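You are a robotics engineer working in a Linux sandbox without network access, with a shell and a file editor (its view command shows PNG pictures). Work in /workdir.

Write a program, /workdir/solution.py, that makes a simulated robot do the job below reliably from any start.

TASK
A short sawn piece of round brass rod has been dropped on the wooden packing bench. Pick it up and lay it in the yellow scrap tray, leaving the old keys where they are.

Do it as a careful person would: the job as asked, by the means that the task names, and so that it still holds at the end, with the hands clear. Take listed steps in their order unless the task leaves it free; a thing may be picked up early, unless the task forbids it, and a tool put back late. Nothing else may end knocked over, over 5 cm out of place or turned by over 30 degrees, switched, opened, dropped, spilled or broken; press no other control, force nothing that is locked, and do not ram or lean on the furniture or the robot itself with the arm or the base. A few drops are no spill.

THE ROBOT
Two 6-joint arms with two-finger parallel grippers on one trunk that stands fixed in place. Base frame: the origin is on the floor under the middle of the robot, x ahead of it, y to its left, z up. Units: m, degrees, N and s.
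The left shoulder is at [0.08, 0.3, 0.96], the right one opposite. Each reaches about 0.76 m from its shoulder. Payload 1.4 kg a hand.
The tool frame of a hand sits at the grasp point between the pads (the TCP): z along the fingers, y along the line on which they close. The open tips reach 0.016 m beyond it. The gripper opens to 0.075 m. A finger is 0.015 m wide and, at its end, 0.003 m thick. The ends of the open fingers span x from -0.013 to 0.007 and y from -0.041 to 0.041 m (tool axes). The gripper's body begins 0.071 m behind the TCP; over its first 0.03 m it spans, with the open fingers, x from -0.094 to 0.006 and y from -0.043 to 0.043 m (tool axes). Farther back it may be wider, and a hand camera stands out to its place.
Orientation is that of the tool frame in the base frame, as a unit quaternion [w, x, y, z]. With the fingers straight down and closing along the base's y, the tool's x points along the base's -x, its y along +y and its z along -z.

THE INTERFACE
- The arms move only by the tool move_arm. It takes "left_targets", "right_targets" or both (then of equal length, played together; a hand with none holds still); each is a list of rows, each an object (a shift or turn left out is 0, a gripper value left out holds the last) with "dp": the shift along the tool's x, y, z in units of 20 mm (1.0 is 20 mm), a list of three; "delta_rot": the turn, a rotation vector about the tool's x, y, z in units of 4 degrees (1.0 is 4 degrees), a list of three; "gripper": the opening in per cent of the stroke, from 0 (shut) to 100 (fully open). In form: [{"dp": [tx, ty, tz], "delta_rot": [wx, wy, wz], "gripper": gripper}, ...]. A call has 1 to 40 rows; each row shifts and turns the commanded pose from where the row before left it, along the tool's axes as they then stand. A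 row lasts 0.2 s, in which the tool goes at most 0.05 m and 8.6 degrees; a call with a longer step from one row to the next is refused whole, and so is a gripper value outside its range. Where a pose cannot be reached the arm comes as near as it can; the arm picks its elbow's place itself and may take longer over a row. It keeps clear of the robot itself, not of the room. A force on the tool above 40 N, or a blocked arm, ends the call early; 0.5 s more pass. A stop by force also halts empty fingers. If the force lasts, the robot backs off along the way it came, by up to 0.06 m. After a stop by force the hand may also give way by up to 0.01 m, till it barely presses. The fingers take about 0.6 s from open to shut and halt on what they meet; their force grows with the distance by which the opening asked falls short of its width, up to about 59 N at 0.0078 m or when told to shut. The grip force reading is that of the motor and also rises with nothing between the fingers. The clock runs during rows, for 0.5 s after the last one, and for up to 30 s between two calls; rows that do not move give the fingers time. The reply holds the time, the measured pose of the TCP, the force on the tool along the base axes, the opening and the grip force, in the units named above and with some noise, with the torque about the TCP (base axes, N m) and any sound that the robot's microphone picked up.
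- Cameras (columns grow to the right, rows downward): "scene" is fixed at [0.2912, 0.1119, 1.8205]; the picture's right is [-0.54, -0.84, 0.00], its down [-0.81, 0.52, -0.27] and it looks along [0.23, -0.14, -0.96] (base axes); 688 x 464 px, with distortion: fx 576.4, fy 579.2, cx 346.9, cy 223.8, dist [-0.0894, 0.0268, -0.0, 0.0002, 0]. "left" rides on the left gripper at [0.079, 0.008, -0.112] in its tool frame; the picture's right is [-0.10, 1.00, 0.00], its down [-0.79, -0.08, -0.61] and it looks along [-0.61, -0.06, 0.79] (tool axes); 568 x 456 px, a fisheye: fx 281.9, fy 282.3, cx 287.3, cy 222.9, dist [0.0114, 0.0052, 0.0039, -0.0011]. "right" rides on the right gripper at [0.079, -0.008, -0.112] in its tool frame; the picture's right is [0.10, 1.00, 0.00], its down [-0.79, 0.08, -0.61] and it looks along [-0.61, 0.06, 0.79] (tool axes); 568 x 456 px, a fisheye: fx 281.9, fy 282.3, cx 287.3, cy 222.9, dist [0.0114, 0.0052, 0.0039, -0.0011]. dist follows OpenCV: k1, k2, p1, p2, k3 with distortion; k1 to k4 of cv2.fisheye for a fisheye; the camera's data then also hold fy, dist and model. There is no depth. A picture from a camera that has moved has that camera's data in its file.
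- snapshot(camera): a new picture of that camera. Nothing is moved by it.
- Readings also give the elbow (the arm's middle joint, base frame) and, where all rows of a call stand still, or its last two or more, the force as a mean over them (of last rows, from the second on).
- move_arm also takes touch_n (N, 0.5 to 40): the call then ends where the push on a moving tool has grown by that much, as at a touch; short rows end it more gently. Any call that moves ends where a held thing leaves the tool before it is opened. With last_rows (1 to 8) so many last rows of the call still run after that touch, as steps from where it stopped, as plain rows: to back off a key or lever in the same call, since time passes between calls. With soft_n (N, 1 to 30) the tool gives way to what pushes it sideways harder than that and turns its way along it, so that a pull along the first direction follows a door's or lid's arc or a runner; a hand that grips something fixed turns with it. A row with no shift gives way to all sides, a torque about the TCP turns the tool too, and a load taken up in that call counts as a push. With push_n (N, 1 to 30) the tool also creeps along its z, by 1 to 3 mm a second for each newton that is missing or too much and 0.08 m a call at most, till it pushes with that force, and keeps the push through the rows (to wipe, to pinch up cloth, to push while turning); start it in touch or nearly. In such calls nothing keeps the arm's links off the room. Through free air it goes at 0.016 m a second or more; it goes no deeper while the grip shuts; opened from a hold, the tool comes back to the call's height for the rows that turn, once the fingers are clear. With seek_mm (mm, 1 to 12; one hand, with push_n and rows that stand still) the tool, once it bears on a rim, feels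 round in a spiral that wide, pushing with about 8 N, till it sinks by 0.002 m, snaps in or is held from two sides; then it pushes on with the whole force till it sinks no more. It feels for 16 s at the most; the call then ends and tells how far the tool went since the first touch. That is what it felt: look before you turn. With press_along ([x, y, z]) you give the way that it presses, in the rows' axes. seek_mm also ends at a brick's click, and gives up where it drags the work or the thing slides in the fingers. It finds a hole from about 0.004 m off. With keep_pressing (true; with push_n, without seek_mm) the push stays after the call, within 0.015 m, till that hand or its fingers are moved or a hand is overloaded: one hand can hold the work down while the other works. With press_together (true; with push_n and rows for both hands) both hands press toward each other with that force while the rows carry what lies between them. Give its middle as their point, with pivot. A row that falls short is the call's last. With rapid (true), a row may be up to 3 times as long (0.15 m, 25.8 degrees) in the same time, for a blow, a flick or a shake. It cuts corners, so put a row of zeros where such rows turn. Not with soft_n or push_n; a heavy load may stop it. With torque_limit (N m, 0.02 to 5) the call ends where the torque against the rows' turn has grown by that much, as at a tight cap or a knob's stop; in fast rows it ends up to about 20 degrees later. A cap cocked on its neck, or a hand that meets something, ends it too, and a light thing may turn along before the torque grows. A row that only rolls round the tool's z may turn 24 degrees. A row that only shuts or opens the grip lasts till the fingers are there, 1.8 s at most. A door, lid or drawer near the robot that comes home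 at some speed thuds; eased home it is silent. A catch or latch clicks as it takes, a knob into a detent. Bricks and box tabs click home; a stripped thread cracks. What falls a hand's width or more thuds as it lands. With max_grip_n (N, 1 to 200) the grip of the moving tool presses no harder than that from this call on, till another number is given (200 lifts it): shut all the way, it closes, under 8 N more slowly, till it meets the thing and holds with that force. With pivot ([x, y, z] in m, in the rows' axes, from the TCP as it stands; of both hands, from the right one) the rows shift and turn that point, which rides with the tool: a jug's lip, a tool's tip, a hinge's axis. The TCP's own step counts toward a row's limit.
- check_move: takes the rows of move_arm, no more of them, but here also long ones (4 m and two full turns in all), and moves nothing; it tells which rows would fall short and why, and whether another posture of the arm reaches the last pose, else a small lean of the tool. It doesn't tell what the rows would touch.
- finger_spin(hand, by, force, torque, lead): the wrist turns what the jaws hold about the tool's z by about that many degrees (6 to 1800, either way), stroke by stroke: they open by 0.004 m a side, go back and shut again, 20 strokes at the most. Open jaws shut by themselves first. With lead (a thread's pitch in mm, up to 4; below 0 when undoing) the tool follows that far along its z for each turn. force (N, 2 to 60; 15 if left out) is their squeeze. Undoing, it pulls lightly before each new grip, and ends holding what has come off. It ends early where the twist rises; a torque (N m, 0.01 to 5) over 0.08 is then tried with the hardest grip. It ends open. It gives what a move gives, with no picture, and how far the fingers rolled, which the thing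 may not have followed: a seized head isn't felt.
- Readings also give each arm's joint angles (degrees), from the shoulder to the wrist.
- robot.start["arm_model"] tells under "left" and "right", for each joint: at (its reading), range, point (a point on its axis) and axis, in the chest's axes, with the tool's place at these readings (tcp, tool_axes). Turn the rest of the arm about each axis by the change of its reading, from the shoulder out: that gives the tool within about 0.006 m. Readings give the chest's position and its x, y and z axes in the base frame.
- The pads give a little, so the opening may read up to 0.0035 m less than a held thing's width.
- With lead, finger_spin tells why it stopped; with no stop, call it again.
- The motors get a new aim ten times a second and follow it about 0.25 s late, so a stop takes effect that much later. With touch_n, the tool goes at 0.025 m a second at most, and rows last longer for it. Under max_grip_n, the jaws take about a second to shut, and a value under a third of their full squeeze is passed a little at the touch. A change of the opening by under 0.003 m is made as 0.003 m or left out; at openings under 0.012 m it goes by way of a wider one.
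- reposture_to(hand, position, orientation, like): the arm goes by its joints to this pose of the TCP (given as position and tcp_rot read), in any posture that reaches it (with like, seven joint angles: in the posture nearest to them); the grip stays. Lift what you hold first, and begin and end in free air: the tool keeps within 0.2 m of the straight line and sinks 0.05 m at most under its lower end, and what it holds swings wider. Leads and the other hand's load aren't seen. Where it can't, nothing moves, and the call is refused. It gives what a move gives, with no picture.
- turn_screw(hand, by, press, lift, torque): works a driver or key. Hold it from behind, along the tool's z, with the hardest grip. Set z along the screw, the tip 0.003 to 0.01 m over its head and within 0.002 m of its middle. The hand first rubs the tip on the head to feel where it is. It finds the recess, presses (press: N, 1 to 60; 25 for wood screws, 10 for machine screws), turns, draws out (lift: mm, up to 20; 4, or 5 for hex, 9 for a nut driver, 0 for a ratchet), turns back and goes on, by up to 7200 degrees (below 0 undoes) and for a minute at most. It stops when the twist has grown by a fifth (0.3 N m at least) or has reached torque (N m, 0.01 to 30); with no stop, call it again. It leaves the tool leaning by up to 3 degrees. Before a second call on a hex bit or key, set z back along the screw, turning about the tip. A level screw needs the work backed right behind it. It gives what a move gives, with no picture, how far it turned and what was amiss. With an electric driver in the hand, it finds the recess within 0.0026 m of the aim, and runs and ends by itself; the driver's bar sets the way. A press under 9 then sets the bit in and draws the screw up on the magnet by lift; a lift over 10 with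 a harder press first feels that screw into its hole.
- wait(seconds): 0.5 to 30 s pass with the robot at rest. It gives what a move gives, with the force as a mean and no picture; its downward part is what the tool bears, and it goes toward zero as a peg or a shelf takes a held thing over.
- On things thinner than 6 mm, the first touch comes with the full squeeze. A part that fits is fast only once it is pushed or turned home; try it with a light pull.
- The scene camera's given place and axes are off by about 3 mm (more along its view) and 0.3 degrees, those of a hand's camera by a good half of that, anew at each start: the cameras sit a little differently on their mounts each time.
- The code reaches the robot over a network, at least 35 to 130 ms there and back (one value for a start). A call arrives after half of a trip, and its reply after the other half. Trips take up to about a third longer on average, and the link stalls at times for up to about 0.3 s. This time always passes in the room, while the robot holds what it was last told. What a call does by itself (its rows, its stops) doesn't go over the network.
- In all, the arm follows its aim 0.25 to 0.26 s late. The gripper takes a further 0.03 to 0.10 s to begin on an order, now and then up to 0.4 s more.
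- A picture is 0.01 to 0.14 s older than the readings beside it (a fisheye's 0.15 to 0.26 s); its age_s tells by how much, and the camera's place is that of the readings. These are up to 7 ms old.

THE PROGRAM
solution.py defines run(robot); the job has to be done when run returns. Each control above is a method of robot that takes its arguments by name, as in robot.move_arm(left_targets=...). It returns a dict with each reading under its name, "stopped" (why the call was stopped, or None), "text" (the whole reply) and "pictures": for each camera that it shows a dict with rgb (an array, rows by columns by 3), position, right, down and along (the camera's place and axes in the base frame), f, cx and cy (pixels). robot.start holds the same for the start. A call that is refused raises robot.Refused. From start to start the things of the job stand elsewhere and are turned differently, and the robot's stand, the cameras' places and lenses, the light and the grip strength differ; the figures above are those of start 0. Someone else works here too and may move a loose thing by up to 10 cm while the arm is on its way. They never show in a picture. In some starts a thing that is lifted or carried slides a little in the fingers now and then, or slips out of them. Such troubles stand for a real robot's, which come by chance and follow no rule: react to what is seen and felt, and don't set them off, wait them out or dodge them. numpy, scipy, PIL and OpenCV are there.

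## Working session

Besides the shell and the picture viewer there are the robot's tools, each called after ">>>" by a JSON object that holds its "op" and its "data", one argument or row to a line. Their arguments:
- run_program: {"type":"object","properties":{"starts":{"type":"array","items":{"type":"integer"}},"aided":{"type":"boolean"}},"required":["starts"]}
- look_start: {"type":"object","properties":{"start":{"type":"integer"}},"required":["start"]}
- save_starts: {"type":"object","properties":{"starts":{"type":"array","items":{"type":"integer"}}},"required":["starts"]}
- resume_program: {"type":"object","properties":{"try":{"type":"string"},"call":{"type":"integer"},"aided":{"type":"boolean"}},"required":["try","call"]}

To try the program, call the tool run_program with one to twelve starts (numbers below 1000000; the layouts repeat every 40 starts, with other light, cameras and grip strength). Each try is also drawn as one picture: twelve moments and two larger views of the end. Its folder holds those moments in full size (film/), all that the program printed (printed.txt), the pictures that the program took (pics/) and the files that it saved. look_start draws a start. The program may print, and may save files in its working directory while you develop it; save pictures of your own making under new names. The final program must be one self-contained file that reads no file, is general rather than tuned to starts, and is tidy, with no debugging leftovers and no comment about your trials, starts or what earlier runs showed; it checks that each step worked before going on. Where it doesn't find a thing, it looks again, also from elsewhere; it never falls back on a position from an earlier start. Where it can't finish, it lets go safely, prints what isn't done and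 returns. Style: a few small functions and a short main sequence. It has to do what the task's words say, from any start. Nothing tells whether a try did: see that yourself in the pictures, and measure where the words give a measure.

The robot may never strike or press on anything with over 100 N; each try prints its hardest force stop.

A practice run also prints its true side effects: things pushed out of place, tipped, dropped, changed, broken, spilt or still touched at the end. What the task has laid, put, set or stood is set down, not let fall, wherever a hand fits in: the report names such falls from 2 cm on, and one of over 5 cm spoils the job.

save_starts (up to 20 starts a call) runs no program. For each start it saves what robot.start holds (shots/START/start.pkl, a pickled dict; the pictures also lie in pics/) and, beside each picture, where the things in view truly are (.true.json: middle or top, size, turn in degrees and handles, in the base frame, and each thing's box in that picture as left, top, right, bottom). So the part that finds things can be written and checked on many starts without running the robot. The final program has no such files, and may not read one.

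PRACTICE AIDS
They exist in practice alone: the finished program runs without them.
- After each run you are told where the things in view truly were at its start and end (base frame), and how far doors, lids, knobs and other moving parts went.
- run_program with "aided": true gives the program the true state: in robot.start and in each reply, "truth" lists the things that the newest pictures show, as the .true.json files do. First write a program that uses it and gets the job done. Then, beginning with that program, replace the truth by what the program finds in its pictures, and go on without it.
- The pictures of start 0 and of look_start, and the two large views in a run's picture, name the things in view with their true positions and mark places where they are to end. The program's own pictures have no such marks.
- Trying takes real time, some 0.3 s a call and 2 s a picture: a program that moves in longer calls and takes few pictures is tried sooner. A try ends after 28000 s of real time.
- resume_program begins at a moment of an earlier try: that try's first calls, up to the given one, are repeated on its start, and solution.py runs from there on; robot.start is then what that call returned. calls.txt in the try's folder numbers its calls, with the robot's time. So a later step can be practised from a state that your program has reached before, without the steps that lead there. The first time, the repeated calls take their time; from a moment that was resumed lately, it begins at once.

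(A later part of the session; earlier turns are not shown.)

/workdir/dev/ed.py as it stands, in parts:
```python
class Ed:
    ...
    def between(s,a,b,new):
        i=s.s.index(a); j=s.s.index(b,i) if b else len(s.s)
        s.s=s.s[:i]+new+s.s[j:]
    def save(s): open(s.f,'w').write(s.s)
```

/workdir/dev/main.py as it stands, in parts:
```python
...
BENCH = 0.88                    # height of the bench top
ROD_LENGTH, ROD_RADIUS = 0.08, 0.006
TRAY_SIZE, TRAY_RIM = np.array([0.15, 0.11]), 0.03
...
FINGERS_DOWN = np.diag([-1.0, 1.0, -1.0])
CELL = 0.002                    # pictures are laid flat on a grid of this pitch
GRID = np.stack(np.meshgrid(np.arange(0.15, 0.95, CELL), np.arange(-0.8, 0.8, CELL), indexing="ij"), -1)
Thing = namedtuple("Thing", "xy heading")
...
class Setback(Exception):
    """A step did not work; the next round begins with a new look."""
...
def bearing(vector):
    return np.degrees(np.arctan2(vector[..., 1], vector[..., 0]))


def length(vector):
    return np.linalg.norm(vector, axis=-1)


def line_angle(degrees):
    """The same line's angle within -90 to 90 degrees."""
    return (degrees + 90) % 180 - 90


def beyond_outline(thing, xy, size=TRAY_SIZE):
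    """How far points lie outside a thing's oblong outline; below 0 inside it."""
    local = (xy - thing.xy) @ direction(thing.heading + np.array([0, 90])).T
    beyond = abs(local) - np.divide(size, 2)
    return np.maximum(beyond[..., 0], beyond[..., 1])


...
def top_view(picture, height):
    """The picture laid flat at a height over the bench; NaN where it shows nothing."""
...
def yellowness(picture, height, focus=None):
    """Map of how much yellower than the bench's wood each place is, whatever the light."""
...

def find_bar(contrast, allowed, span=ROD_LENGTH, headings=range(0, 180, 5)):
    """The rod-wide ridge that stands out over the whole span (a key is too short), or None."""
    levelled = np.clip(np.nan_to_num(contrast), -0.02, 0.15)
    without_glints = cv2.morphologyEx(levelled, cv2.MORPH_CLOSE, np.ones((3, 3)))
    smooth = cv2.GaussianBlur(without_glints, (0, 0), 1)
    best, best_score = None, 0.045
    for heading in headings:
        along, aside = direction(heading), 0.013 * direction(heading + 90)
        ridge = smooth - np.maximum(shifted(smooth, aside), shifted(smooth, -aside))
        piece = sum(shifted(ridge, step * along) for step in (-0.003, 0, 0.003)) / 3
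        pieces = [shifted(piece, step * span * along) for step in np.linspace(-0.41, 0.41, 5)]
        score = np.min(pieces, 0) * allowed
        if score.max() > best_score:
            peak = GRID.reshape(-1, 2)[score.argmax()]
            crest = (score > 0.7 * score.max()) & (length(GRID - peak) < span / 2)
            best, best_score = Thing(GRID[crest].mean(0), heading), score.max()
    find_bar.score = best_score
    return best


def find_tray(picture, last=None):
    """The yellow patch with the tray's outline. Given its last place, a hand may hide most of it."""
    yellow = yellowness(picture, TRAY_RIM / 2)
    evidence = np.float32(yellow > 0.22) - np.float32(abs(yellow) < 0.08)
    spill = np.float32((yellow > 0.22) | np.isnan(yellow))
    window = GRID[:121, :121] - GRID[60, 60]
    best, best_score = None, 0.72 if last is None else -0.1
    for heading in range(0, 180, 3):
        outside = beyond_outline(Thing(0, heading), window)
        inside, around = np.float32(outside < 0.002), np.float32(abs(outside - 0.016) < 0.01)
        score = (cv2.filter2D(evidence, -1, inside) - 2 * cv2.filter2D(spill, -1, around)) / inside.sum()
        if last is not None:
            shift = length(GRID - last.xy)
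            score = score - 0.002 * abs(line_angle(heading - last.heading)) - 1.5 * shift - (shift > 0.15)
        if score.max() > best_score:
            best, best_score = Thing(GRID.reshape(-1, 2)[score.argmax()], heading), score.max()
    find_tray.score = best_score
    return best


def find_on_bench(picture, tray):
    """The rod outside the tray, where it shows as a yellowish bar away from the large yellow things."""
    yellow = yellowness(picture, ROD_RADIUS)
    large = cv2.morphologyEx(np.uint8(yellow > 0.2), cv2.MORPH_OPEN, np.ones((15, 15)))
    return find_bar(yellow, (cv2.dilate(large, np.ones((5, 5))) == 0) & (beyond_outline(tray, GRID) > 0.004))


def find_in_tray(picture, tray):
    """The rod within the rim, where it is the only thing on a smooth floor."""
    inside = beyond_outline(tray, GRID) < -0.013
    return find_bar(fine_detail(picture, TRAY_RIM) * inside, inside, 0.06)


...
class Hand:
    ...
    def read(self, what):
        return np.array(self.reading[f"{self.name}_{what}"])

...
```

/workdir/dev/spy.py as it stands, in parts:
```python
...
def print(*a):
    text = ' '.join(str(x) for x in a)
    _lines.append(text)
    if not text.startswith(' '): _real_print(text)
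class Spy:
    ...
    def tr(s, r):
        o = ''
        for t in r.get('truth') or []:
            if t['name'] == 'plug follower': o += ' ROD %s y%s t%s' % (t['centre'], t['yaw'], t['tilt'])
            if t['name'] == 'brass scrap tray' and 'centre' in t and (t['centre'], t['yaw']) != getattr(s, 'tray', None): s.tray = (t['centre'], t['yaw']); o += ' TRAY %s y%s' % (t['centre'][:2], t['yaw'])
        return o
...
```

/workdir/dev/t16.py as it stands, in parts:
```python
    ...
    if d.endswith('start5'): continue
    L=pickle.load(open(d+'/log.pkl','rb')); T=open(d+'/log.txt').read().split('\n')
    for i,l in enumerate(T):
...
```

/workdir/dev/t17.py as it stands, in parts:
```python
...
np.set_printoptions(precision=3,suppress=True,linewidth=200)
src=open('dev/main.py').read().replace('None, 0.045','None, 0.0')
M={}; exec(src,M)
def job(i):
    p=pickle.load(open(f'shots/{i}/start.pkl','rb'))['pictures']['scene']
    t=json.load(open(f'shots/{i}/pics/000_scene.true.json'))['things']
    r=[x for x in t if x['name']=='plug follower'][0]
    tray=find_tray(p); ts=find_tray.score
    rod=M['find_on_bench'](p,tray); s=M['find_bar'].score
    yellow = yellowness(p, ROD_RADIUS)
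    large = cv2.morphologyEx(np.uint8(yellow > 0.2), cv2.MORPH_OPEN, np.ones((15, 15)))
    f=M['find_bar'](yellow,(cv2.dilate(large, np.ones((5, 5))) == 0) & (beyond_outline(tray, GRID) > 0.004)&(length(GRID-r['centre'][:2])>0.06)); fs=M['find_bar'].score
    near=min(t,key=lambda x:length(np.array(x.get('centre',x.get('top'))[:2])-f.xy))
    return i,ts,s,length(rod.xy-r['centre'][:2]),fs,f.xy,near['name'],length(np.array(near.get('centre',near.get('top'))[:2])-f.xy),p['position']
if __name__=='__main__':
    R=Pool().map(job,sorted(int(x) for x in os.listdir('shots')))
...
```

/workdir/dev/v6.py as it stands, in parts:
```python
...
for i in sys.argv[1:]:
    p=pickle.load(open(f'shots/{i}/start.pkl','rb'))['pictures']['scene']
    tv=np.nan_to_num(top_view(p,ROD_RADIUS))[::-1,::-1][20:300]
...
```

View /workdir/pics/v6.png

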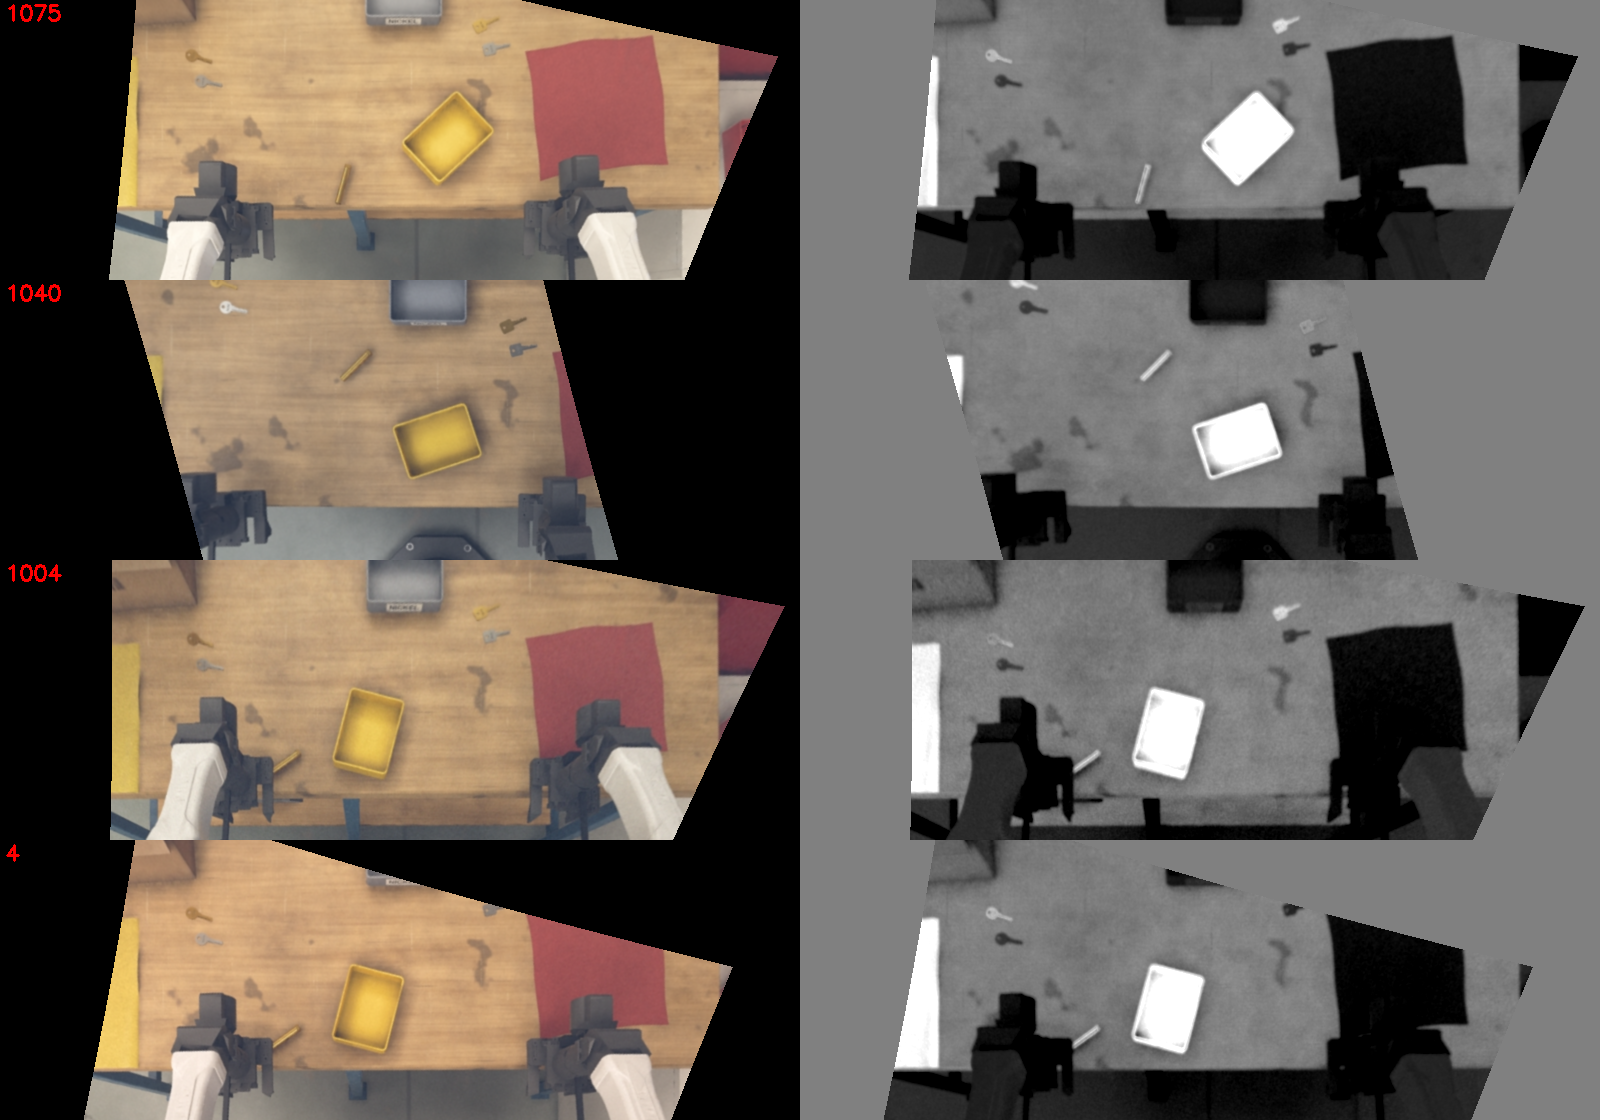

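```bash
cd /workdir && cat > dev/t18.py <<'E'
import pickle,glob,re,sys,json,os
sys.path.insert(0,'dev')
from multiprocessing import Pool
from main import *
np.set_printoptions(precision=3,suppress=True,linewidth=200)
def job(i):
    p=pickle.load(open(f'shots/{i}/start.pkl','rb'))['pictures']['scene']
    t=json.load(open(f'shots/{i}/pics/000_scene.true.json'))['things']
    T=[x for x in t if x['name']=='brass scrap tray' and 'centre' in x][0]; T=Thing(np.array(T['centre'][:2]),T['yaw'])
    tray=find_tray(p); ts=find_tray.score
    y=yellowness(p,TRAY_RIM/2); ins=beyond_outline(T,GRID)<-0.004
    src=open('dev/main.py').read().replace('0.72 if last','-9 if last').replace('        if last is not None:\n            shift','        score=score-9*(length(GRID-TT)<0.15)\n        if last is not None:\n            shift')
    M={'TT':T.xy}; exec(src,M); f=M['find_tray'](p)
    ring=abs(beyond_outline(T,GRID)-.016)<.01
    return i,ts,length(tray.xy-T.xy),line_angle(tray.heading-T.heading),np.nanpercentile(y[ins],[5,25,50]),np.isnan(y[ring]).mean(),M['find_tray'].score,f.xy
if __name__=='__main__':
    R=Pool().map(job,sorted(int(x) for x in os.listdir('shots')))
    F=lambda r:print('%d true %.2f err %.3f %d'%r[:4],r[4],'nan %.2f false %.2f'%r[5:7],r[7])
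    for r in sorted(R,key=lambda r:r[1])[:8]: F(r)
    print()
    for r in sorted(R,key=lambda r:-r[6])[:5]: F(r)
    print()
    for r in sorted(R,key=lambda r:-r[2])[:4]: F(r)
    print()
    for r in sorted(R,key=lambda r:r[4][1])[:4]: F(r)
E
OMP_NUM_THREADS=1 python3 dev/t18.py
```

```text
1164 true 0.75 err 0.004 0 [0.105 0.275 0.382] nan 0.00 false 0.32 [0.522 0.574]
1008 true 0.77 err 0.007 1 [0.143 0.294 0.378] nan 0.00 false 0.00 [ 0.358 -0.264]
1021 true 0.79 err 0.009 0 [0.129 0.279 0.388] nan 0.00 false 0.00 [ 0.482 -0.066]
1097 true 0.83 err 0.007 -1 [0.147 0.316 0.419] nan 0.00 false 0.30 [0.526 0.532]
1038 true 0.83 err 0.006 -1 [0.174 0.306 0.404] nan 0.00 false 0.00 [ 0.256 -0.1  ]
1080 true 0.83 err 0.003 -1 [0.168 0.324 0.412] nan 0.00 false 0.30 [0.666 0.516]
1040 true 0.84 err 0.004 -1 [0.137 0.302 0.417] nan 0.00 false 0.00 [ 0.158 -0.122]
24 true 0.85 err 0.006 1 [0.148 0.311 0.41 ] nan 0.00 false 0.56 [0.676 0.536]

1010 true 0.97 err 0.002 0 [0.347 0.401 0.448] nan 0.00 false 0.61 [0.68  0.494]
1002 true 0.93 err 0.003 1 [0.279 0.391 0.446] nan 0.00 false 0.60 [0.512 0.6  ]
28 true 0.90 err 0.010 -1 [0.193 0.349 0.429] nan 0.00 false 0.60 [0.686 0.598]
8 true 0.93 err 0.004 1 [0.276 0.376 0.439] nan 0.00 false 0.59 [0.506 0.5  ]
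1037 true 0.91 err 0.005 -1 [0.213 0.322 0.408] nan 0.00 false 0.59 [0.51 0.49]

1000 true 0.96 err 0.017 -1 [-0.004  0.364  0.445] nan 0.00 false 0.00 [ 0.26  -0.006]
1061 true 0.92 err 0.012 0 [0.164 0.347 0.42 ] nan 0.00 false 0.00 [ 0.508 -0.064]
1028 true 0.94 err 0.011 -1 [0.209 0.347 0.46 ] nan 0.00 false 0.59 [0.512 0.59 ]
10 true 0.94 err 0.010 0 [0.227 0.372 0.444] nan 0.00 false 0.43 [0.512 0.496]

1084 true 0.89 err 0.004 0 [0.209 0.268 0.345] nan 0.00 false 0.00 [0.662 0.572]
1164 true 0.75 err 0.004 0 [0.105 0.275 0.382] nan 0.00 false 0.32 [0.522 0.574]
1021 true 0.79 err 0.009 0 [0.129 0.279 0.388] nan 0.00 false 0.00 [ 0.482 -0.066]
1008 true 0.77 err 0.007 1 [0.143 0.294 0.378] nan 0.00 false 0.00 [ 0.358 -0.264]
```

```bash
cd /workdir && cp dev/main.py dev/main_v11.py && python3 - <<'E'
import sys; sys.path.insert(0,'dev'); from ed import Ed; e=Ed()
e.rep('''    evidence = np.float32(yellow > 0.22) - np.float32(abs(yellow) < 0.08)
    spill = np.float32((yellow > 0.22) | np.isnan(yellow))
''','''    evidence = np.float32(yellow > YELLOW) - np.float32(abs(yellow) < 0.07)
    spill = np.float32((yellow > YELLOW) | np.isnan(yellow) & (last is None))
''')
e.rep('''ROUNDS = 16
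''','''YELLOW = 0.15                   # yellowness from which a place is surely not wood
ROUNDS = 16
''')
e.rep("np.clip(np.nan_to_num(contrast), -0.02, 0.15)","np.clip(np.nan_to_num(contrast), -0.02, YELLOW)")
e.between('def find_on_bench','def find_in_tray','''def find_on_bench(picture, tray, margin=0.006):
    """The rod outside the tray: a yellowish bar that is not part of a larger patch or cut off by the view."""
    eye = picture["position"]
    at_rim = GRID + (eye[:2] - GRID) * (TRAY_RIM - ROD_RADIUS) / (eye[2] - BENCH - ROD_RADIUS)
    outside = np.minimum(beyond_outline(tray, GRID), beyond_outline(tray, at_rim)) > margin
    yellow = np.nan_to_num(yellowness(picture, ROD_RADIUS), nan=1) * outside
    _, patch, sizes, _ = cv2.connectedComponentsWithStats(np.uint8(yellow > YELLOW))
    large = (patch > 0) & (sizes[patch, cv2.CC_STAT_AREA] * CELL ** 2 > 5 * ROD_LENGTH * ROD_RADIUS)
    return find_bar(yellow, outside & (cv2.dilate(np.uint8(large), np.ones((7, 7))) == 0))


''')
e.save()
E
cat > dev/t17.py <<'E'
import pickle,glob,re,sys,json,os
sys.path.insert(0,'dev')
from multiprocessing import Pool
from main import *
np.set_printoptions(precision=3,suppress=True,linewidth=200)
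src=re.sub(r'None, 0\.04\d*','None, 0.0',open('dev/main.py').read())
M={}; exec(src,M); fb=M['find_bar']
def job(a):
    i,p,t=a
    r=[x for x in t if x['name']=='plug follower']
    T=[x for x in t if x['name']=='brass scrap tray' and 'centre' in x][0]; T=Thing(np.array(T['centre'][:2]),T['yaw'])
    tray=find_tray(p); ts=find_tray.score
    if tray is None: print('no tray',i,ts); tray=T
    c=np.array(r[0]['centre'][:2]) if r else np.zeros(2)
    intray=beyond_outline(T,c)<0
    M['find_bar']=fb
    rod=M['find_in_tray' if intray else 'find_on_bench'](p,tray); s=fb.score
    def masked(contrast,allowed,*a): return fb(contrast,allowed&(length(GRID-c)>0.06),*a)
    M['find_bar']=masked; masked.score=0
    f=M['find_on_bench'](p,tray); fs=masked.score
    es=0
    if not intray: M['find_bar']=fb; M['find_in_tray'](p,tray); es=fb.score
    near=min(t,key=lambda x:length(np.array(x.get('centre',x.get('top'))[:2])-f.xy))
    return i,ts,s,length(rod.xy-c) if r else 0,fs,f.xy,near['name'],length(np.array(near.get('centre',near.get('top'))[:2])-f.xy),es,length(tray.xy-T.xy),intray,line_angle(rod.heading-r[0]['yaw']) if r else 0
def jobs():
    if len(sys.argv)==1:
        for i in sorted(int(x) for x in os.listdir('shots')):
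            yield i,pickle.load(open(f'shots/{i}/start.pkl','rb'))['pictures']['scene'],json.load(open(f'shots/{i}/pics/000_scene.true.json'))['things']
    for d in sys.argv[1:]:
        for k,(c,cam,r,last) in enumerate(pickle.load(open(d+'/log.pkl','rb'))[:30]):
            if c in('views','survey') and cam=='scene' and r.get('truth'): yield d[5:]+':%d'%k,r['pictures']['scene'],r['truth']
if __name__=='__main__':
    R=Pool().map(job,list(jobs())); print(len(R))
    print('tray min',sorted((round(float(r[1]),2),r[0]) for r in R)[:6],'err',max(r[9] for r in R))
    print('rod min',sorted((round(float(r[2]),3),r[0]) for r in R if not r[10])[:8]); print('in tray min',sorted((round(float(r[2]),3),r[0]) for r in R if r[10])[:4])
    print('err max',sorted((round(float(r[3]),3),r[0],float(r[11])) for r in R)[-5:]); print('ang max',sorted((abs(float(r[11])),r[0]) for r in R)[-5:])
    print('empty tray max',sorted((round(float(r[8]),3),r[0]) for r in R)[-5:])
    for r in sorted(R,key=lambda r:-r[4])[:8]: print(r[0],'true %.3f false %.3f'%(r[2],r[4]),r[5],r[6],'%.3f'%r[7])
E
OMP_NUM_THREADS=1 python3 dev/t17.py; OMP_NUM_THREADS=1 python3 dev/t17.py runs/011_start{0,14,15,18,21,26,28,3,31,36,37} runs/013_start{5,21}
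```

```text
100
tray min [(0.88, 1008), (0.88, 1164), (0.91, 1080), (0.92, 1014), (0.92, 1021), (0.92, 1040)] err 0.017029386365925672
rod min [(0.04, 1004), (0.048, 4), (0.064, 1019), (0.075, 17), (0.079, 1084), (0.082, 0), (0.082, 1036), (0.088, 5)]
in tray min []
err max [(0.011, 4, -1.0), (0.011, 23, 1.0), (0.011, 1061, 2.0), (0.011, 1097, 4.0), (0.013, 1000, 0.0)]
ang max [(4.0, 14), (4.0, 1001), (4.0, 1032), (4.0, 1057), (4.0, 1097)]
empty tray max [(0.028, 1), (0.028, 1018), (0.029, 1001), (0.038, 1000), (0.039, 1036)]
24 true 0.163 false 0.027 [0.809 0.399] old key 0.011
1014 true 0.156 false 0.025 [0.922 0.407] plug follower 0.366
12 true 0.108 false 0.023 [ 0.821 -0.227] old key 0.003
1006 true 0.127 false 0.022 [ 0.463 -0.185] brass scrap tray 0.082
1084 true 0.079 false 0.022 [ 0.817 -0.177] old key 0.003
1040 true 0.150 false 0.022 [0.901 0.353] plug follower 0.317
28 true 0.155 false 0.022 [0.784 0.406] old key 0.008
34 true 0.139 false 0.022 [ 0.816 -0.174] old key 0.006multiprocessing.pool.RemoteTraceback: 
"""
Traceback (most recent call last):
  File "/workdir/dev/t17.py", line 11, in job
    T=[x for x in t if x['name']=='brass scrap tray' and 'centre' in x][0]; T=Thing(np.array(T['centre'][:2]),T['yaw'])
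      ~~~~~~~~~~~~~~~~~~~~~~~~~~~~~~~~~~~~~~~~~~~~~~~~~~~~~~~~~~~~~~~~~^^^
IndexError: list index out of range
"""

The above exception was the direct cause of the following exception:

Traceback (most recent call last):
  File "/workdir/dev/t17.py", line 33, in <module>
    R=Pool().map(job,list(jobs())); print(len(R))
IndexError: list index out of range
```

```bash
cd /workdir && sed -i "s/and r.get('truth'): yield/and any(x['name']=='brass scrap tray' and 'centre' in x for x in r.get('truth') or []): yield/" dev/t17.py && OMP_NUM_THREADS=1 python3 dev/t17.py runs/011_start{0,14,15,18,21,26,28,3,31,36,37} runs/013_start{5,21}
```

```text
49
tray min [(0.87, '011_start14:4'), (0.91, '011_start15:7'), (0.92, '011_start36:7'), (0.92, '013_start21:14'), (0.92, '013_start21:15'), (0.92, '013_start21:16')] err 0.009899494936611856
rod min [(0.085, '011_start0:0'), (0.086, '013_start5:0'), (0.086, '013_start5:1'), (0.086, '013_start5:7'), (0.088, '013_start5:4'), (0.098, '011_start14:0'), (0.1, '011_start36:3'), (0.1, '011_start3:0')]
in tray min [(0.07, '011_start21:4'), (0.072, '013_start21:15'), (0.074, '013_start21:14'), (0.075, '011_start18:7')]
err max [(0.013, '011_start0:7', 4.0), (0.019, '013_start5:21', 1.0), (0.02, '013_start5:22', 1.0), (0.02, '013_start5:23', 1.0), (0.02, '013_start5:26', 1.0)]
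ang max [(4.0, '011_start14:0'), (4.0, '011_start26:8'), (4.0, '011_start36:7'), (6.0, '011_start18:7'), (7.0, '011_start21:4')]
empty tray max [(0.018, '011_start36:0'), (0.018, '013_start5:4'), (0.02, '011_start0:3'), (0.02, '011_start36:3'), (0.023, '011_start0:0')]
011_start28:3 true 0.155 false 0.022 [0.784 0.406] old key 0.051
011_start28:0 true 0.156 false 0.019 [0.783 0.407] old key 0.050
011_start18:3 true 0.132 false 0.018 [ 0.947 -0.264] brass scrap tray 0.342
011_start36:0 true 0.113 false 0.018 [ 0.821 -0.229] brass scrap tray 0.217
011_start18:7 true 0.075 false 0.018 [ 0.947 -0.27 ] plug follower 0.342
011_start28:7 true 0.103 false 0.018 [0.784 0.406] old key 0.051
011_start3:0 true 0.100 false 0.016 [ 0.591 -0.121] brass scrap tray 0.074
011_start31:0 true 0.108 false 0.016 [ 0.517 -0.155] brass scrap tray 0.105
```

```bash
cd /workdir && python3 - <<'E'
import pickle,sys,json,os
sys.path.insert(0,'dev')
from main import *
np.set_printoptions(precision=3,suppress=True,linewidth=200)
for i in range(40):
    s=pickle.load(open(f'shots/{i}/start.pkl','rb'))
    t=json.load(open(f'shots/{i}/pics/000_scene.true.json'))['things']
    r=[x for x in t if x['name']=='plug follower'][0]; T=[x for x in t if x['name']=='brass scrap tray' and 'centre' in x][0]
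    o=[int(bearing(np.array(s[h+'_position'][:2])-[.06,y])) for h,y in(('left',.3),('right',-.3))]
    print(i,o,s['left_position'][2],r['centre'][:2],T['centre'][:2],end=' | ' if i%2==0 else '\n')
ims=[cv2.resize(cv2.imread(f'shots/{i}/pics/000_scene.png'),None,fx=1,fy=1) for i in (21,1021,1061,1101)]
h=min(i.shape[0] for i in ims); w=min(i.shape[1] for i in ims); ims=[cv2.resize(i,(640,430)) for i in ims]
cv2.imwrite('pics/v7.png',np.vstack([np.hstack(ims[:2]),np.hstack(ims[2:])]))
E
```

```text
0 [0, 0] 0.8853 [0.733, 0.085] [0.583, -0.079] | 1 [0, 0] 0.885 [0.516, 0.151] [0.627, -0.089]
2 [0, 0] 0.8884 [0.59, 0.301] [0.519, -0.092] | 3 [0, 0] 0.885 [0.592, 0.004] [0.664, -0.133]
4 [0, 0] 0.8864 [0.507, 0.232] [0.562, 0.062] | 5 [0, 0] 0.8845 [0.81, 0.083] [0.692, -0.193]
6 [0, 0] 0.8856 [0.529, 0.04] [0.545, -0.192] | 7 [0, 0] 0.885 [0.701, 0.157] [0.62, -0.082]
8 [0, 0] 0.8845 [0.625, 0.103] [0.591, -0.023] | 9 [0, 0] 0.8849 [0.67, 0.088] [0.543, -0.031]
10 [0, 0] 0.8891 [0.586, 0.167] [0.554, -0.116] | 11 [0, 0] 0.8855 [0.518, 0.107] [0.574, -0.144]
12 [0, 0] 0.8852 [0.635, 0.178] [0.521, 0.054] | 13 [0, 0] 0.8852 [0.743, 0.163] [0.646, -0.083]
14 [0, 0] 0.8906 [0.614, 0.21] [0.648, -0.063] | 15 [0, 0] 0.8855 [0.645, 0.218] [0.653, -0.055]
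16 [0, 0] 0.8871 [0.49, 0.07] [0.569, -0.168] | 17 [0, 0] 0.8851 [0.693, 0.179] [0.578, -0.006]
18 [0, 0] 0.8853 [0.654, 0.113] [0.651, -0.093] | 19 [0, 0] 0.886 [0.518, 0.089] [0.644, -0.008]
20 [0, 0] 0.8848 [0.486, 0.156] [0.521, 0.011] | 21 [67, 0] 0.9812 [0.469, 0.593] [0.431, 0.337]
22 [0, 0] 0.8857 [0.494, 0.076] [0.567, -0.063] | 23 [0, 0] 0.8853 [0.645, 0.305] [0.569, 0.014]
24 [0, 0] 0.885 [0.586, 0.24] [0.636, -0.063] | 25 [0, 0] 0.885 [0.633, 0.135] [0.568, -0.082]
26 [50, 0] 0.893 [0.508, 0.261] [0.585, -0.075] | 27 [0, 0] 0.8845 [0.669, -0.015] [0.546, -0.133]
28 [0, 0] 0.8854 [0.68, 0.213] [0.655, 0.041] | 29 [0, 0] 0.8852 [0.69, 0.045] [0.589, -0.117]
30 [0, 0] 0.8886 [0.688, 0.126] [0.546, -0.12] | 31 [0, 0] 0.8852 [0.646, 0.083] [0.621, -0.147]
32 [0, 0] 0.8841 [0.51, 0.185] [0.572, 0.011] | 33 [0, 0] 0.8856 [0.68, 0.186] [0.568, -0.058]
34 [0, 0] 0.8859 [0.571, 0.271] [0.587, 0.035] | 35 [0, 0] 0.8854 [0.543, 0.111] [0.63, -0.096]
36 [0, 0] 0.8853 [0.6, 0.134] [0.675, -0.068] | 37 [0, 0] 0.8872 [0.631, 0.102] [0.711, -0.111]
38 [0, 0] 0.8854 [0.634, 0.027] [0.645, -0.137] | 39 [0, 0] 0.8852 [0.665, 0.056] [0.571, -0.096]
```

View /workdir/pics/v7.png

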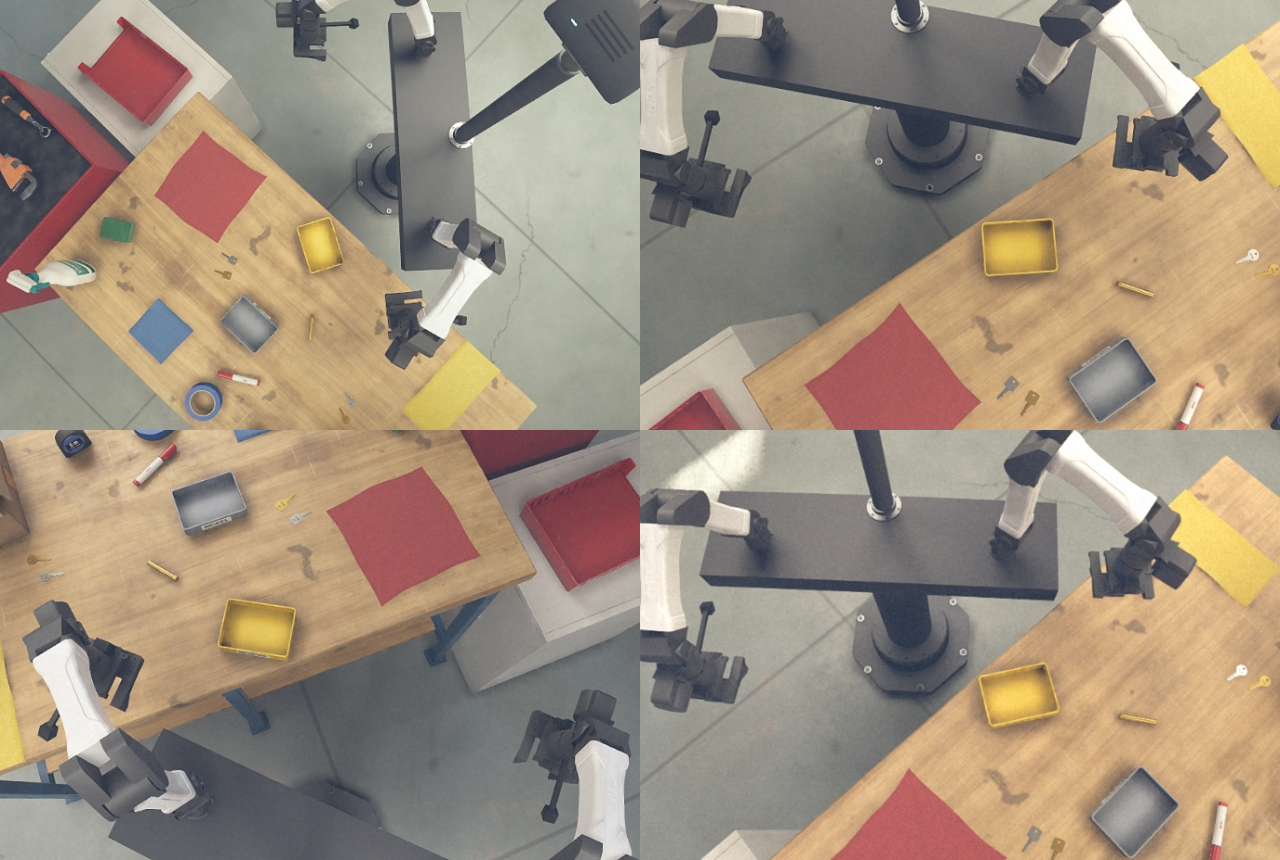

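```bash
cd /workdir && cat > dev/t19.py <<'E'
import pickle,sys,json,os,glob
sys.path.insert(0,'dev')
from main import *
np.set_printoptions(precision=3,suppress=True,linewidth=200)
R=[];H=[]
for i in sorted(int(x) for x in os.listdir('shots')):
    P=pickle.load(open(f'shots/{i}/start.pkl','rb'))['pictures']; p=P['scene']
    t=json.load(open(f'shots/{i}/pics/000_scene.true.json'))['things']
    c=np.array([x for x in t if x['name']=='plug follower'][0]['centre'][:2])
    r,g,b=np.log(top_view(p,0)+8).transpose(2,0,1)
    near=length(GRID-c)<.05
    floor=(length(GRID-[.25,0])<.04)
    warm=(r-b>.25)&(g-b>.1)
    old=np.nanmedian((g-b-yellowness(p,0)))
    R.append([np.nanmedian((r-b)[near]),np.nanmedian((g-b)[near]),np.nanmedian((r-b)[floor]),np.nanmedian((g-b)[floor]),np.median((g-b)[warm])-np.nanmedian((g-b)[near]),old-np.nanmedian((g-b)[near])])
R=np.array(R); print('wood rb, gb, floor rb, gb, new-near, old-near'); print(np.nanmin(R,0)); print(np.nanmedian(R,0)); print(np.nanmax(R,0))
for d in sorted(glob.glob('runs/011*')):
    for c,cam,r,last in pickle.load(open(d+'/log.pkl','rb'))[:10]:
        if cam!='scene':
            p=r['pictures'][cam]; r,g,b=np.log(top_view(p,0)+8).transpose(2,0,1)
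            near=length(GRID-last[cam+'_position'][:2])<.1
            H.append([np.nanmedian((r-b)[near]),np.nanmedian((g-b)[near]),np.nanpercentile((r-b)[near],60)])
H=np.array(H); print(len(H),H.min(0),np.median(H,0),H.max(0))
E
python3 dev/t19.py 2>&1 | grep -v -i warn
```

```text
  R.append([np.nanmedian((r-b)[near]),np.nanmedian((g-b)[near]),np.nanmedian((r-b)[floor]),np.nanmedian((g-b)[floor]),np.median((g-b)[warm])-np.nanmedian((g-b)[near]),old-np.nanmedian((g-b)[near])])
wood rb, gb, floor rb, gb, new-near, old-near
[ 0.045  0.111 -0.559 -0.262 -0.01  -0.005]
[ 0.428  0.247 -0.044 -0.017  0.012  0.016]
[0.605 0.319 0.103 0.087 0.364 0.053]
23 [0.306 0.194 0.313] [0.395 0.245 0.403] [0.514 0.311 0.52 ]
```

```bash
cd /workdir && python3 - <<'E'
import sys; sys.path.insert(0,'dev'); from ed import Ed; e=Ed()
e.rep('np.arange(0.15, 0.95, CELL), np.arange(-0.8, 0.8, CELL)','np.arange(0.1, 0.95, CELL), np.arange(-0.9, 0.9, CELL)')
e.between('def yellowness','def fine_detail','''def yellowness(picture, height, focus=None):
    """Map of how much yellower than the bench's wood each place is, whatever the light.

    The wood gives the commonest shade in the yellower half of the work area, or of the area round a focus.
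    """
    _, green, blue = np.log(top_view(picture, height) + 8).transpose(2, 0, 1)
    shade = green - blue
    area = abs(length(GRID) - 0.7) < 0.2 if focus is None else length(GRID - focus) < 0.1
    sample = shade[area & np.isfinite(shade)]
    if not sample.size:
        raise Setback("the camera does not show the bench")
    steps = np.percentile(sample, np.arange(45, 101))
    return shade - steps[(steps[12:] - steps[:-12]).argmin() + 6]


''')
e.save()
E
cat > dev/t19.py <<'E'
import pickle,sys,json,os,glob
sys.path.insert(0,'dev')
from main import *
np.set_printoptions(precision=3,suppress=True,linewidth=200)
R=[];H=[]
for i in sorted(int(x) for x in os.listdir('shots')):
    P=pickle.load(open(f'shots/{i}/start.pkl','rb'))['pictures']; p=P['scene']
    t=json.load(open(f'shots/{i}/pics/000_scene.true.json'))['things']
    c=np.array([x for x in t if x['name']=='plug follower'][0]['centre'][:2])
    r,g,b=np.log(top_view(p,0)+8).transpose(2,0,1)
    near=length(GRID-c)<.05
    R.append([np.nanmedian(yellowness(p,0)[near]),np.nanmedian((r-b)[near]),i])
R=np.array(R); print(R[R[:,0].argsort()][[0,1,2,3,50,-3,-2,-1]]); print(R[R[:,1].argsort()][:4])
for d in sorted(glob.glob('runs/011*')):
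    for c,cam,r,last in pickle.load(open(d+'/log.pkl','rb'))[:10]:
        t=[x for x in r.get('truth') or [] if x['name']=='plug follower']
        if cam!='scene' and t:
            p=r['pictures'][cam]; c=np.array(t[0]['centre'][:2])
            H.append(np.nanmedian(yellowness(p,ROD_RADIUS,c)[length(GRID-c)<.05]))
print(np.sort(H))
E
python3 dev/t19.py 2>&1; OMP_NUM_THREADS=1 python3 dev/t17.py
```

```text
[[  -0.051    0.462    4.   ]
 [  -0.043    0.415 1204.   ]
 [  -0.038    0.413 1004.   ]
 [  -0.038    0.427 1044.   ]
 [  -0.014    0.429 1015.   ]
 [   0.008    0.49  1027.   ]
 [   0.011    0.447   38.   ]
 [   0.012    0.421 1038.   ]]
[[  -0.007    0.045    3.   ]
 [  -0.014    0.084   28.   ]
 [  -0.012    0.311 1000.   ]
 [   0.002    0.316 1026.   ]]
[-0.043 -0.042 -0.037 -0.034 -0.032 -0.031 -0.029 -0.017 -0.016 -0.014 -0.014 -0.012 -0.011 -0.009 -0.008 -0.008 -0.008 -0.007 -0.006 -0.006 -0.002 -0.001  0.002]
100
tray min [(0.88, 1008), (0.88, 1164), (0.92, 1014), (0.92, 1021), (0.92, 1040), (0.92, 1080)] err 0.01702938636592559
rod min [(0.04, 1004), (0.049, 4), (0.065, 1019), (0.079, 1084), (0.08, 17), (0.082, 1036), (0.086, 0), (0.092, 5)]
in tray min []
err max [(0.011, 4, -1.0), (0.011, 23, 1.0), (0.011, 1061, 2.0), (0.011, 1097, 4.0), (0.013, 1000, 0.0)]
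ang max [(4.0, 14), (4.0, 1001), (4.0, 1032), (4.0, 1057), (4.0, 1097)]
empty tray max [(0.028, 1), (0.028, 1018), (0.029, 1001), (0.038, 1000), (0.039, 1036)]
24 true 0.163 false 0.027 [0.809 0.399] old key 0.011
1014 true 0.157 false 0.025 [0.922 0.407] plug follower 0.366
12 true 0.107 false 0.023 [ 0.821 -0.227] old key 0.003
1006 true 0.128 false 0.022 [ 0.464 -0.186] brass scrap tray 0.082
1084 true 0.079 false 0.022 [ 0.817 -0.177] old key 0.003
1040 true 0.151 false 0.022 [0.901 0.353] plug follower 0.317
28 true 0.156 false 0.022 [0.784 0.406] old key 0.008
34 true 0.138 false 0.022 [ 0.816 -0.174] old key 0.006
```

```bash
cd /workdir && for f in runs/011_start31 runs/011_start21 runs/013_start21; do echo $f; grep -B4 -A6 TEXT $f/log.txt | cut -c1-330 | head -24; done; grep -l -i "left the\|slip" runs/*/printed.txt
```

```text
runs/011_start31
  23.0 l pick_up.shut           [0.6506, 0.087, 0.8918] e[ 5. -3. 21.] F[-1.  2.  4.] w0.0113 g50  ROD [0.657, 0.079, 0.886] y119.0 t0
  26.0 l lift.move              [0.6244, 0.097, 0.9487] e[-3.  1. -3.] F[10. -2.  2.] w0.0113 g50  ROD [0.63, 0.088, 0.941] y119.0 t4
   lay 9.572883436095701 [ 0.5601 -0.0027  0.8963 15.4655 45.      0.    ] felt -0.0050167690327777015 rod [ 0.5601 -0.0027] Thing(xy=array([ 0.622, -0.152]), heading=75)
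  28.5 l carry.move             [0.5876, 0.028, 0.9408] e[ 32.  28. -10.] F[ 1. -2.  1.] w0.0000 g34 stopped in row 9 (left hand): the held thing left the tool; the commanded pose is now the measured one ROD [0.609, 0.06, 0.886] y143.0 t1
      TEXT t: 28.5 / left_position: [0.5876, 0.028, 0.9408] / left_tcp_rot: [0.374, 0.09, 0.923, -0.022] / left_wrist_force: [1.1, -1.5, 0.6] / left_wrist_torque: [-0.01, 0.02, 0.03] / left_gripper_width: 0.0 / left_gripper_force: 34.5 / left_joint angles: [30.4, 47.1, 0.0, 55.2, 35.7, 104.6, 13.5] / left_elbow: [0.2439, 0.19 ..
Setback: the left arm was stopped (stopped in row 9 (left hand): the held thing left the tool; the commanded pose is now the measured one).
  32.9 l travel.move            [0.3222, 0.3009, 0.9775] e[ 2.  3. -2.] F[ 4. -1.  1.] w0.0000 g34  ROD [0.609, 0.06, 0.886] y143.0 t1
      snap 3 scene  ROD [0.609, 0.06, 0.886] y143.0 t1
   survey Thing(xy=array([0.6089, 0.0563]), heading=145) 0.13875355 Thing(xy=array([ 0.622, -0.152]), heading=75)
   grip left 0.4 [  0.6026   0.0617   0.8977 -33.9386  35.       4.    ] 0 0.07
  40.3 l travel.move            [0.5971, 0.0711, 0.9575] e[1. 7. 7.] F[1. 1. 2.] w0.0701 g0  ROD [0.609, 0.06, 0.886] y143.0 t1
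runs/011_start21
runs/013_start21
  64.5 l pick_up.shut           [0.4628, 0.5977, 0.8979] e[-5.  3. 21.] F[-7. -6. 13.] w0.0113 g55  ROD [0.466, 0.594, 0.886] y-92.0 t1
  67.3 l lift.move              [0.4571, 0.5881, 0.9318] e[ -3.  -2. -26.] F[-4. -3. -1.] w0.0113 g55  ROD [0.46, 0.584, 0.917] y-91.0 t3
   lay 0.000452511036451681 [  0.4276   0.3434   0.8974 -55.      20.       0.    ] felt 0.0004707770641457776 rod [0.4276 0.3434] Thing(xy=array([0.43, 0.34]), heading=105)
  69.5 l carry.move             [0.4557, 0.5307, 0.9241] e[ 28. 187. -34.] F[ 0. -0.  1.] w0.0000 g38 stopped in row 6 (left hand): the held thing left the tool; the commanded pose is now the measured one ROD [0.468, 0.545, 0.886] y-99.0 t90
      TEXT t: 69.5 / left_position: [0.4557, 0.5307, 0.9241] / left_tcp_rot: [0.15, -0.413, 0.895, 0.074] / left_wrist_force: [0.3, -0.5, 1.2] / left_wrist_torque: [0.01, 0.0, 0.0] / left_gripper_width: 0.0 / left_gripper_force: 37.7 / left_joint angles: [-29.5, 35.0, 0.0, 71.1, 55.9, 97.0, 18.9] / left_elbow: [0.2092, 0.384, ..
Setback: the left arm was stopped (stopped in row 6 (left hand): the held thing left the tool; the commanded pose is now the measured one).
  73.3 l travel.move            [0.1612, 0.5431, 0.9806] e[2. 3. 1.] F[ 2. -0. -0.] w0.0000 g38  ROD [0.468, 0.545, 0.886] y-99.0 t90
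      snap 10 scene  ROD [0.468, 0.545, 0.886] y-99.0 t90
   survey Thing(xy=array([0.4659, 0.5517]), heading=80) 0.12092245 Thing(xy=array([0.43 , 0.342]), heading=105)
   grip left 0.0 [ 0.4653  0.5475  0.8974 81.8005 20.      0.    ] 0 0.07
  80.7 l travel.move            [0.4653, 0.5481, 0.9393] e[ 0.  1. -8.] F[12.  6.  3.] w0.0701 g0  ROD [0.468, 0.545, 0.886] y-99.0 t90
runs/011_start31/printed.txt
runs/013_start21/printed.txt
```

```bash
cd /workdir && cut -c1-200 runs/011_start21/log.txt; for f in runs/009*/printed.txt runs/010*/printed.txt; do echo $f $(grep -c Setback $f); grep Setback $f | cut -c1-150 | sort | uniq -c; done
```

```text
   3.0 l travel.move            [0.1593, 0.5385, 0.9795] e[-0. -2. -0.] F[-2. -2.  0.] w0.0749 g0  ROD [0.469, 0.593, 0.886] y-97.0 t0 TRAY [0.431, 0.337] y-75.0
   5.3 r travel.move            [0.3209, -0.3011, 0.9797] e[ 1. -0. -0.] F[ 4. -0.  2.] w0.0749 g0  ROD [0.469, 0.593, 0.886] y-97.0 t0
      snap 0 scene  ROD [0.469, 0.593, 0.886] y-97.0 t0
   survey Thing(xy=array([0.4662, 0.5996]), heading=85) 0.11949394 Thing(xy=array([0.43, 0.34]), heading=105)
   grip left 0.0 [ 0.4659  0.5955  0.8974 86.4158 20.      0.    ] 0 0.07
  12.4 l travel.move            [0.4622, 0.5943, 0.9528] e[-1.  1.  5.] F[5. 4. 2.] w0.0701 g0  ROD [0.469, 0.593, 0.886] y-97.0 t0
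      snap 1 left  ROD [0.469, 0.593, 0.886] y-97.0 t0
   sideways [ 0.0029 -0.0005  0.      0.      0.      0.    ] 0.1395 [ 0.4659  0.5955  0.8974 86.4158 20.      0.    ]
      snap 2 scene  ROD [0.469, 0.593, 0.886] y-97.0 t0
  15.6 l pick_up.move           [0.4647, 0.5941, 0.946] e[-2.  1.  4.] F[5. 4. 3.] w0.0701 g0  ROD [0.469, 0.593, 0.886] y-97.0 t0
  16.8 l sink.move              [0.4661, 0.5954, 0.9062] e[ -3.   0. -11.] F[10.  7.  3.] w0.0701 g0  ROD [0.469, 0.593, 0.886] y-97.0 t0
  18.4 l sink.move              [0.4666, 0.5956, 0.8998] e[-2.  1. 16.] F[7. 4. 8.] w0.0698 g0  ROD [0.469, 0.593, 0.886] y-97.0 t0
  19.1 l sink.move              [0.4665, 0.5954, 0.8997] e[-2.  0. 22.] F[5. 4. 9.] w0.0701 g0  ROD [0.469, 0.593, 0.886] y-97.0 t0
  22.0 l pick_up.shut           [0.4649, 0.5958, 0.8995] e[-4.  1. 22.] F[-3. -2.  6.] w0.0113 g55  ROD [0.467, 0.593, 0.886] y-91.0 t1
  24.7 l lift.move              [0.4584, 0.5904, 0.9591] e[-2.  2. -0.] F[4. 2. 2.] w0.0113 g55  ROD [0.459, 0.587, 0.944] y-91.0 t1
   lay 0.000452511036451681 [  0.4276   0.3434   0.8974 -55.      20.       0.    ] felt 0.0020707770641457124 rod [0.4276 0.3434] Thing(xy=array([0.43, 0.34]), heading=105)
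  29.5 l carry.move             [0.4287, 0.3459, 0.9538] e[ 1.  2. -6.] F[-1.  1. -2.] w0.0113 g54  ROD [0.426, 0.344, 0.941] y129.0 t4
      snap 3 scene  ROD [0.426, 0.343, 0.941] y129.0 t4
   tray Thing(xy=array([0.43, 0.34]), heading=105) 0.14529719948768616
  32.8 l lay_down.move          [0.4277, 0.3461, 0.9539] e[ 0.  3. -6.] F[ 2. -0. -1.] w0.0113 g55  ROD [0.426, 0.343, 0.941] y129.0 t4
  34.3 l sink.move              [0.4275, 0.3451, 0.9216] e[-0.  2.  2.] F[1. 0. 0.] w0.0113 g55  ROD [0.425, 0.342, 0.91] y129.0 t4
  35.5 l sink.move              [0.4271, 0.345, 0.9033] e[-1.  2.  4.] F[0. 1. 2.] w0.0113 g55  ROD [0.426, 0.342, 0.891] y129.0 t3
  36.6 l sink.move              [0.4277, 0.3449, 0.9005] e[ 0.  1. 19.] F[ 3.  2. 12.] w0.0113 g55  ROD [0.426, 0.342, 0.889] y129.0 t3
  37.4 l sink.move              [0.4277, 0.3453, 0.9003] e[ 0.  2. 22.] F[ 1.  0. 12.] w0.0113 g55  ROD [0.426, 0.342, 0.889] y129.0 t2
   height 0.0008000000000000229
  38.3 l let_go.move            [0.4272, 0.3447, 0.9013] e[-0.  1.  7.] F[-2.  0.  2.] w0.0113 g55  ROD [0.426, 0.342, 0.89] y129.0 t2
  39.5 l let_go.move            [0.427, 0.3441, 0.9018] e[-1.  1.  8.] F[-3. -1.  3.] w0.0283 g0  ROD [0.428, 0.343, 0.889] y128.0 t0 TRAY [0.433, 0.339] y-75.0
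  41.8 l lift.move              [0.4275, 0.3444, 0.96] e[-0.  1. -2.] F[4. 0. 1.] w0.0283 g0  ROD [0.428, 0.343, 0.889] y128.0 t0
  47.0 l travel.move            [0.1587, 0.5392, 0.9813] e[-1. -1.  1.] F[-1. -3. -3.] w0.0283 g0  ROD [0.428, 0.343, 0.889] y128.0 t0
      snap 4 scene  ROD [0.428, 0.343, 0.889] y128.0 t0
   survey Thing(xy=array([0.4246, 0.3479]), heading=135) 0.0703775 Thing(xy=array([0.432, 0.342]), heading=105)
Done: the rod lies in the yellow tray.
runs/009_start10/printed.txt 0
runs/009_start14/printed.txt 0
runs/009_start2/printed.txt 0
runs/009_start9/printed.txt 0
runs/010_start13/printed.txt 0
runs/010_start17/printed.txt 0
runs/010_start27/printed.txt 0
runs/010_start29/printed.txt 0
runs/010_start39/printed.txt 0
runs/010_start9/printed.txt 0
```

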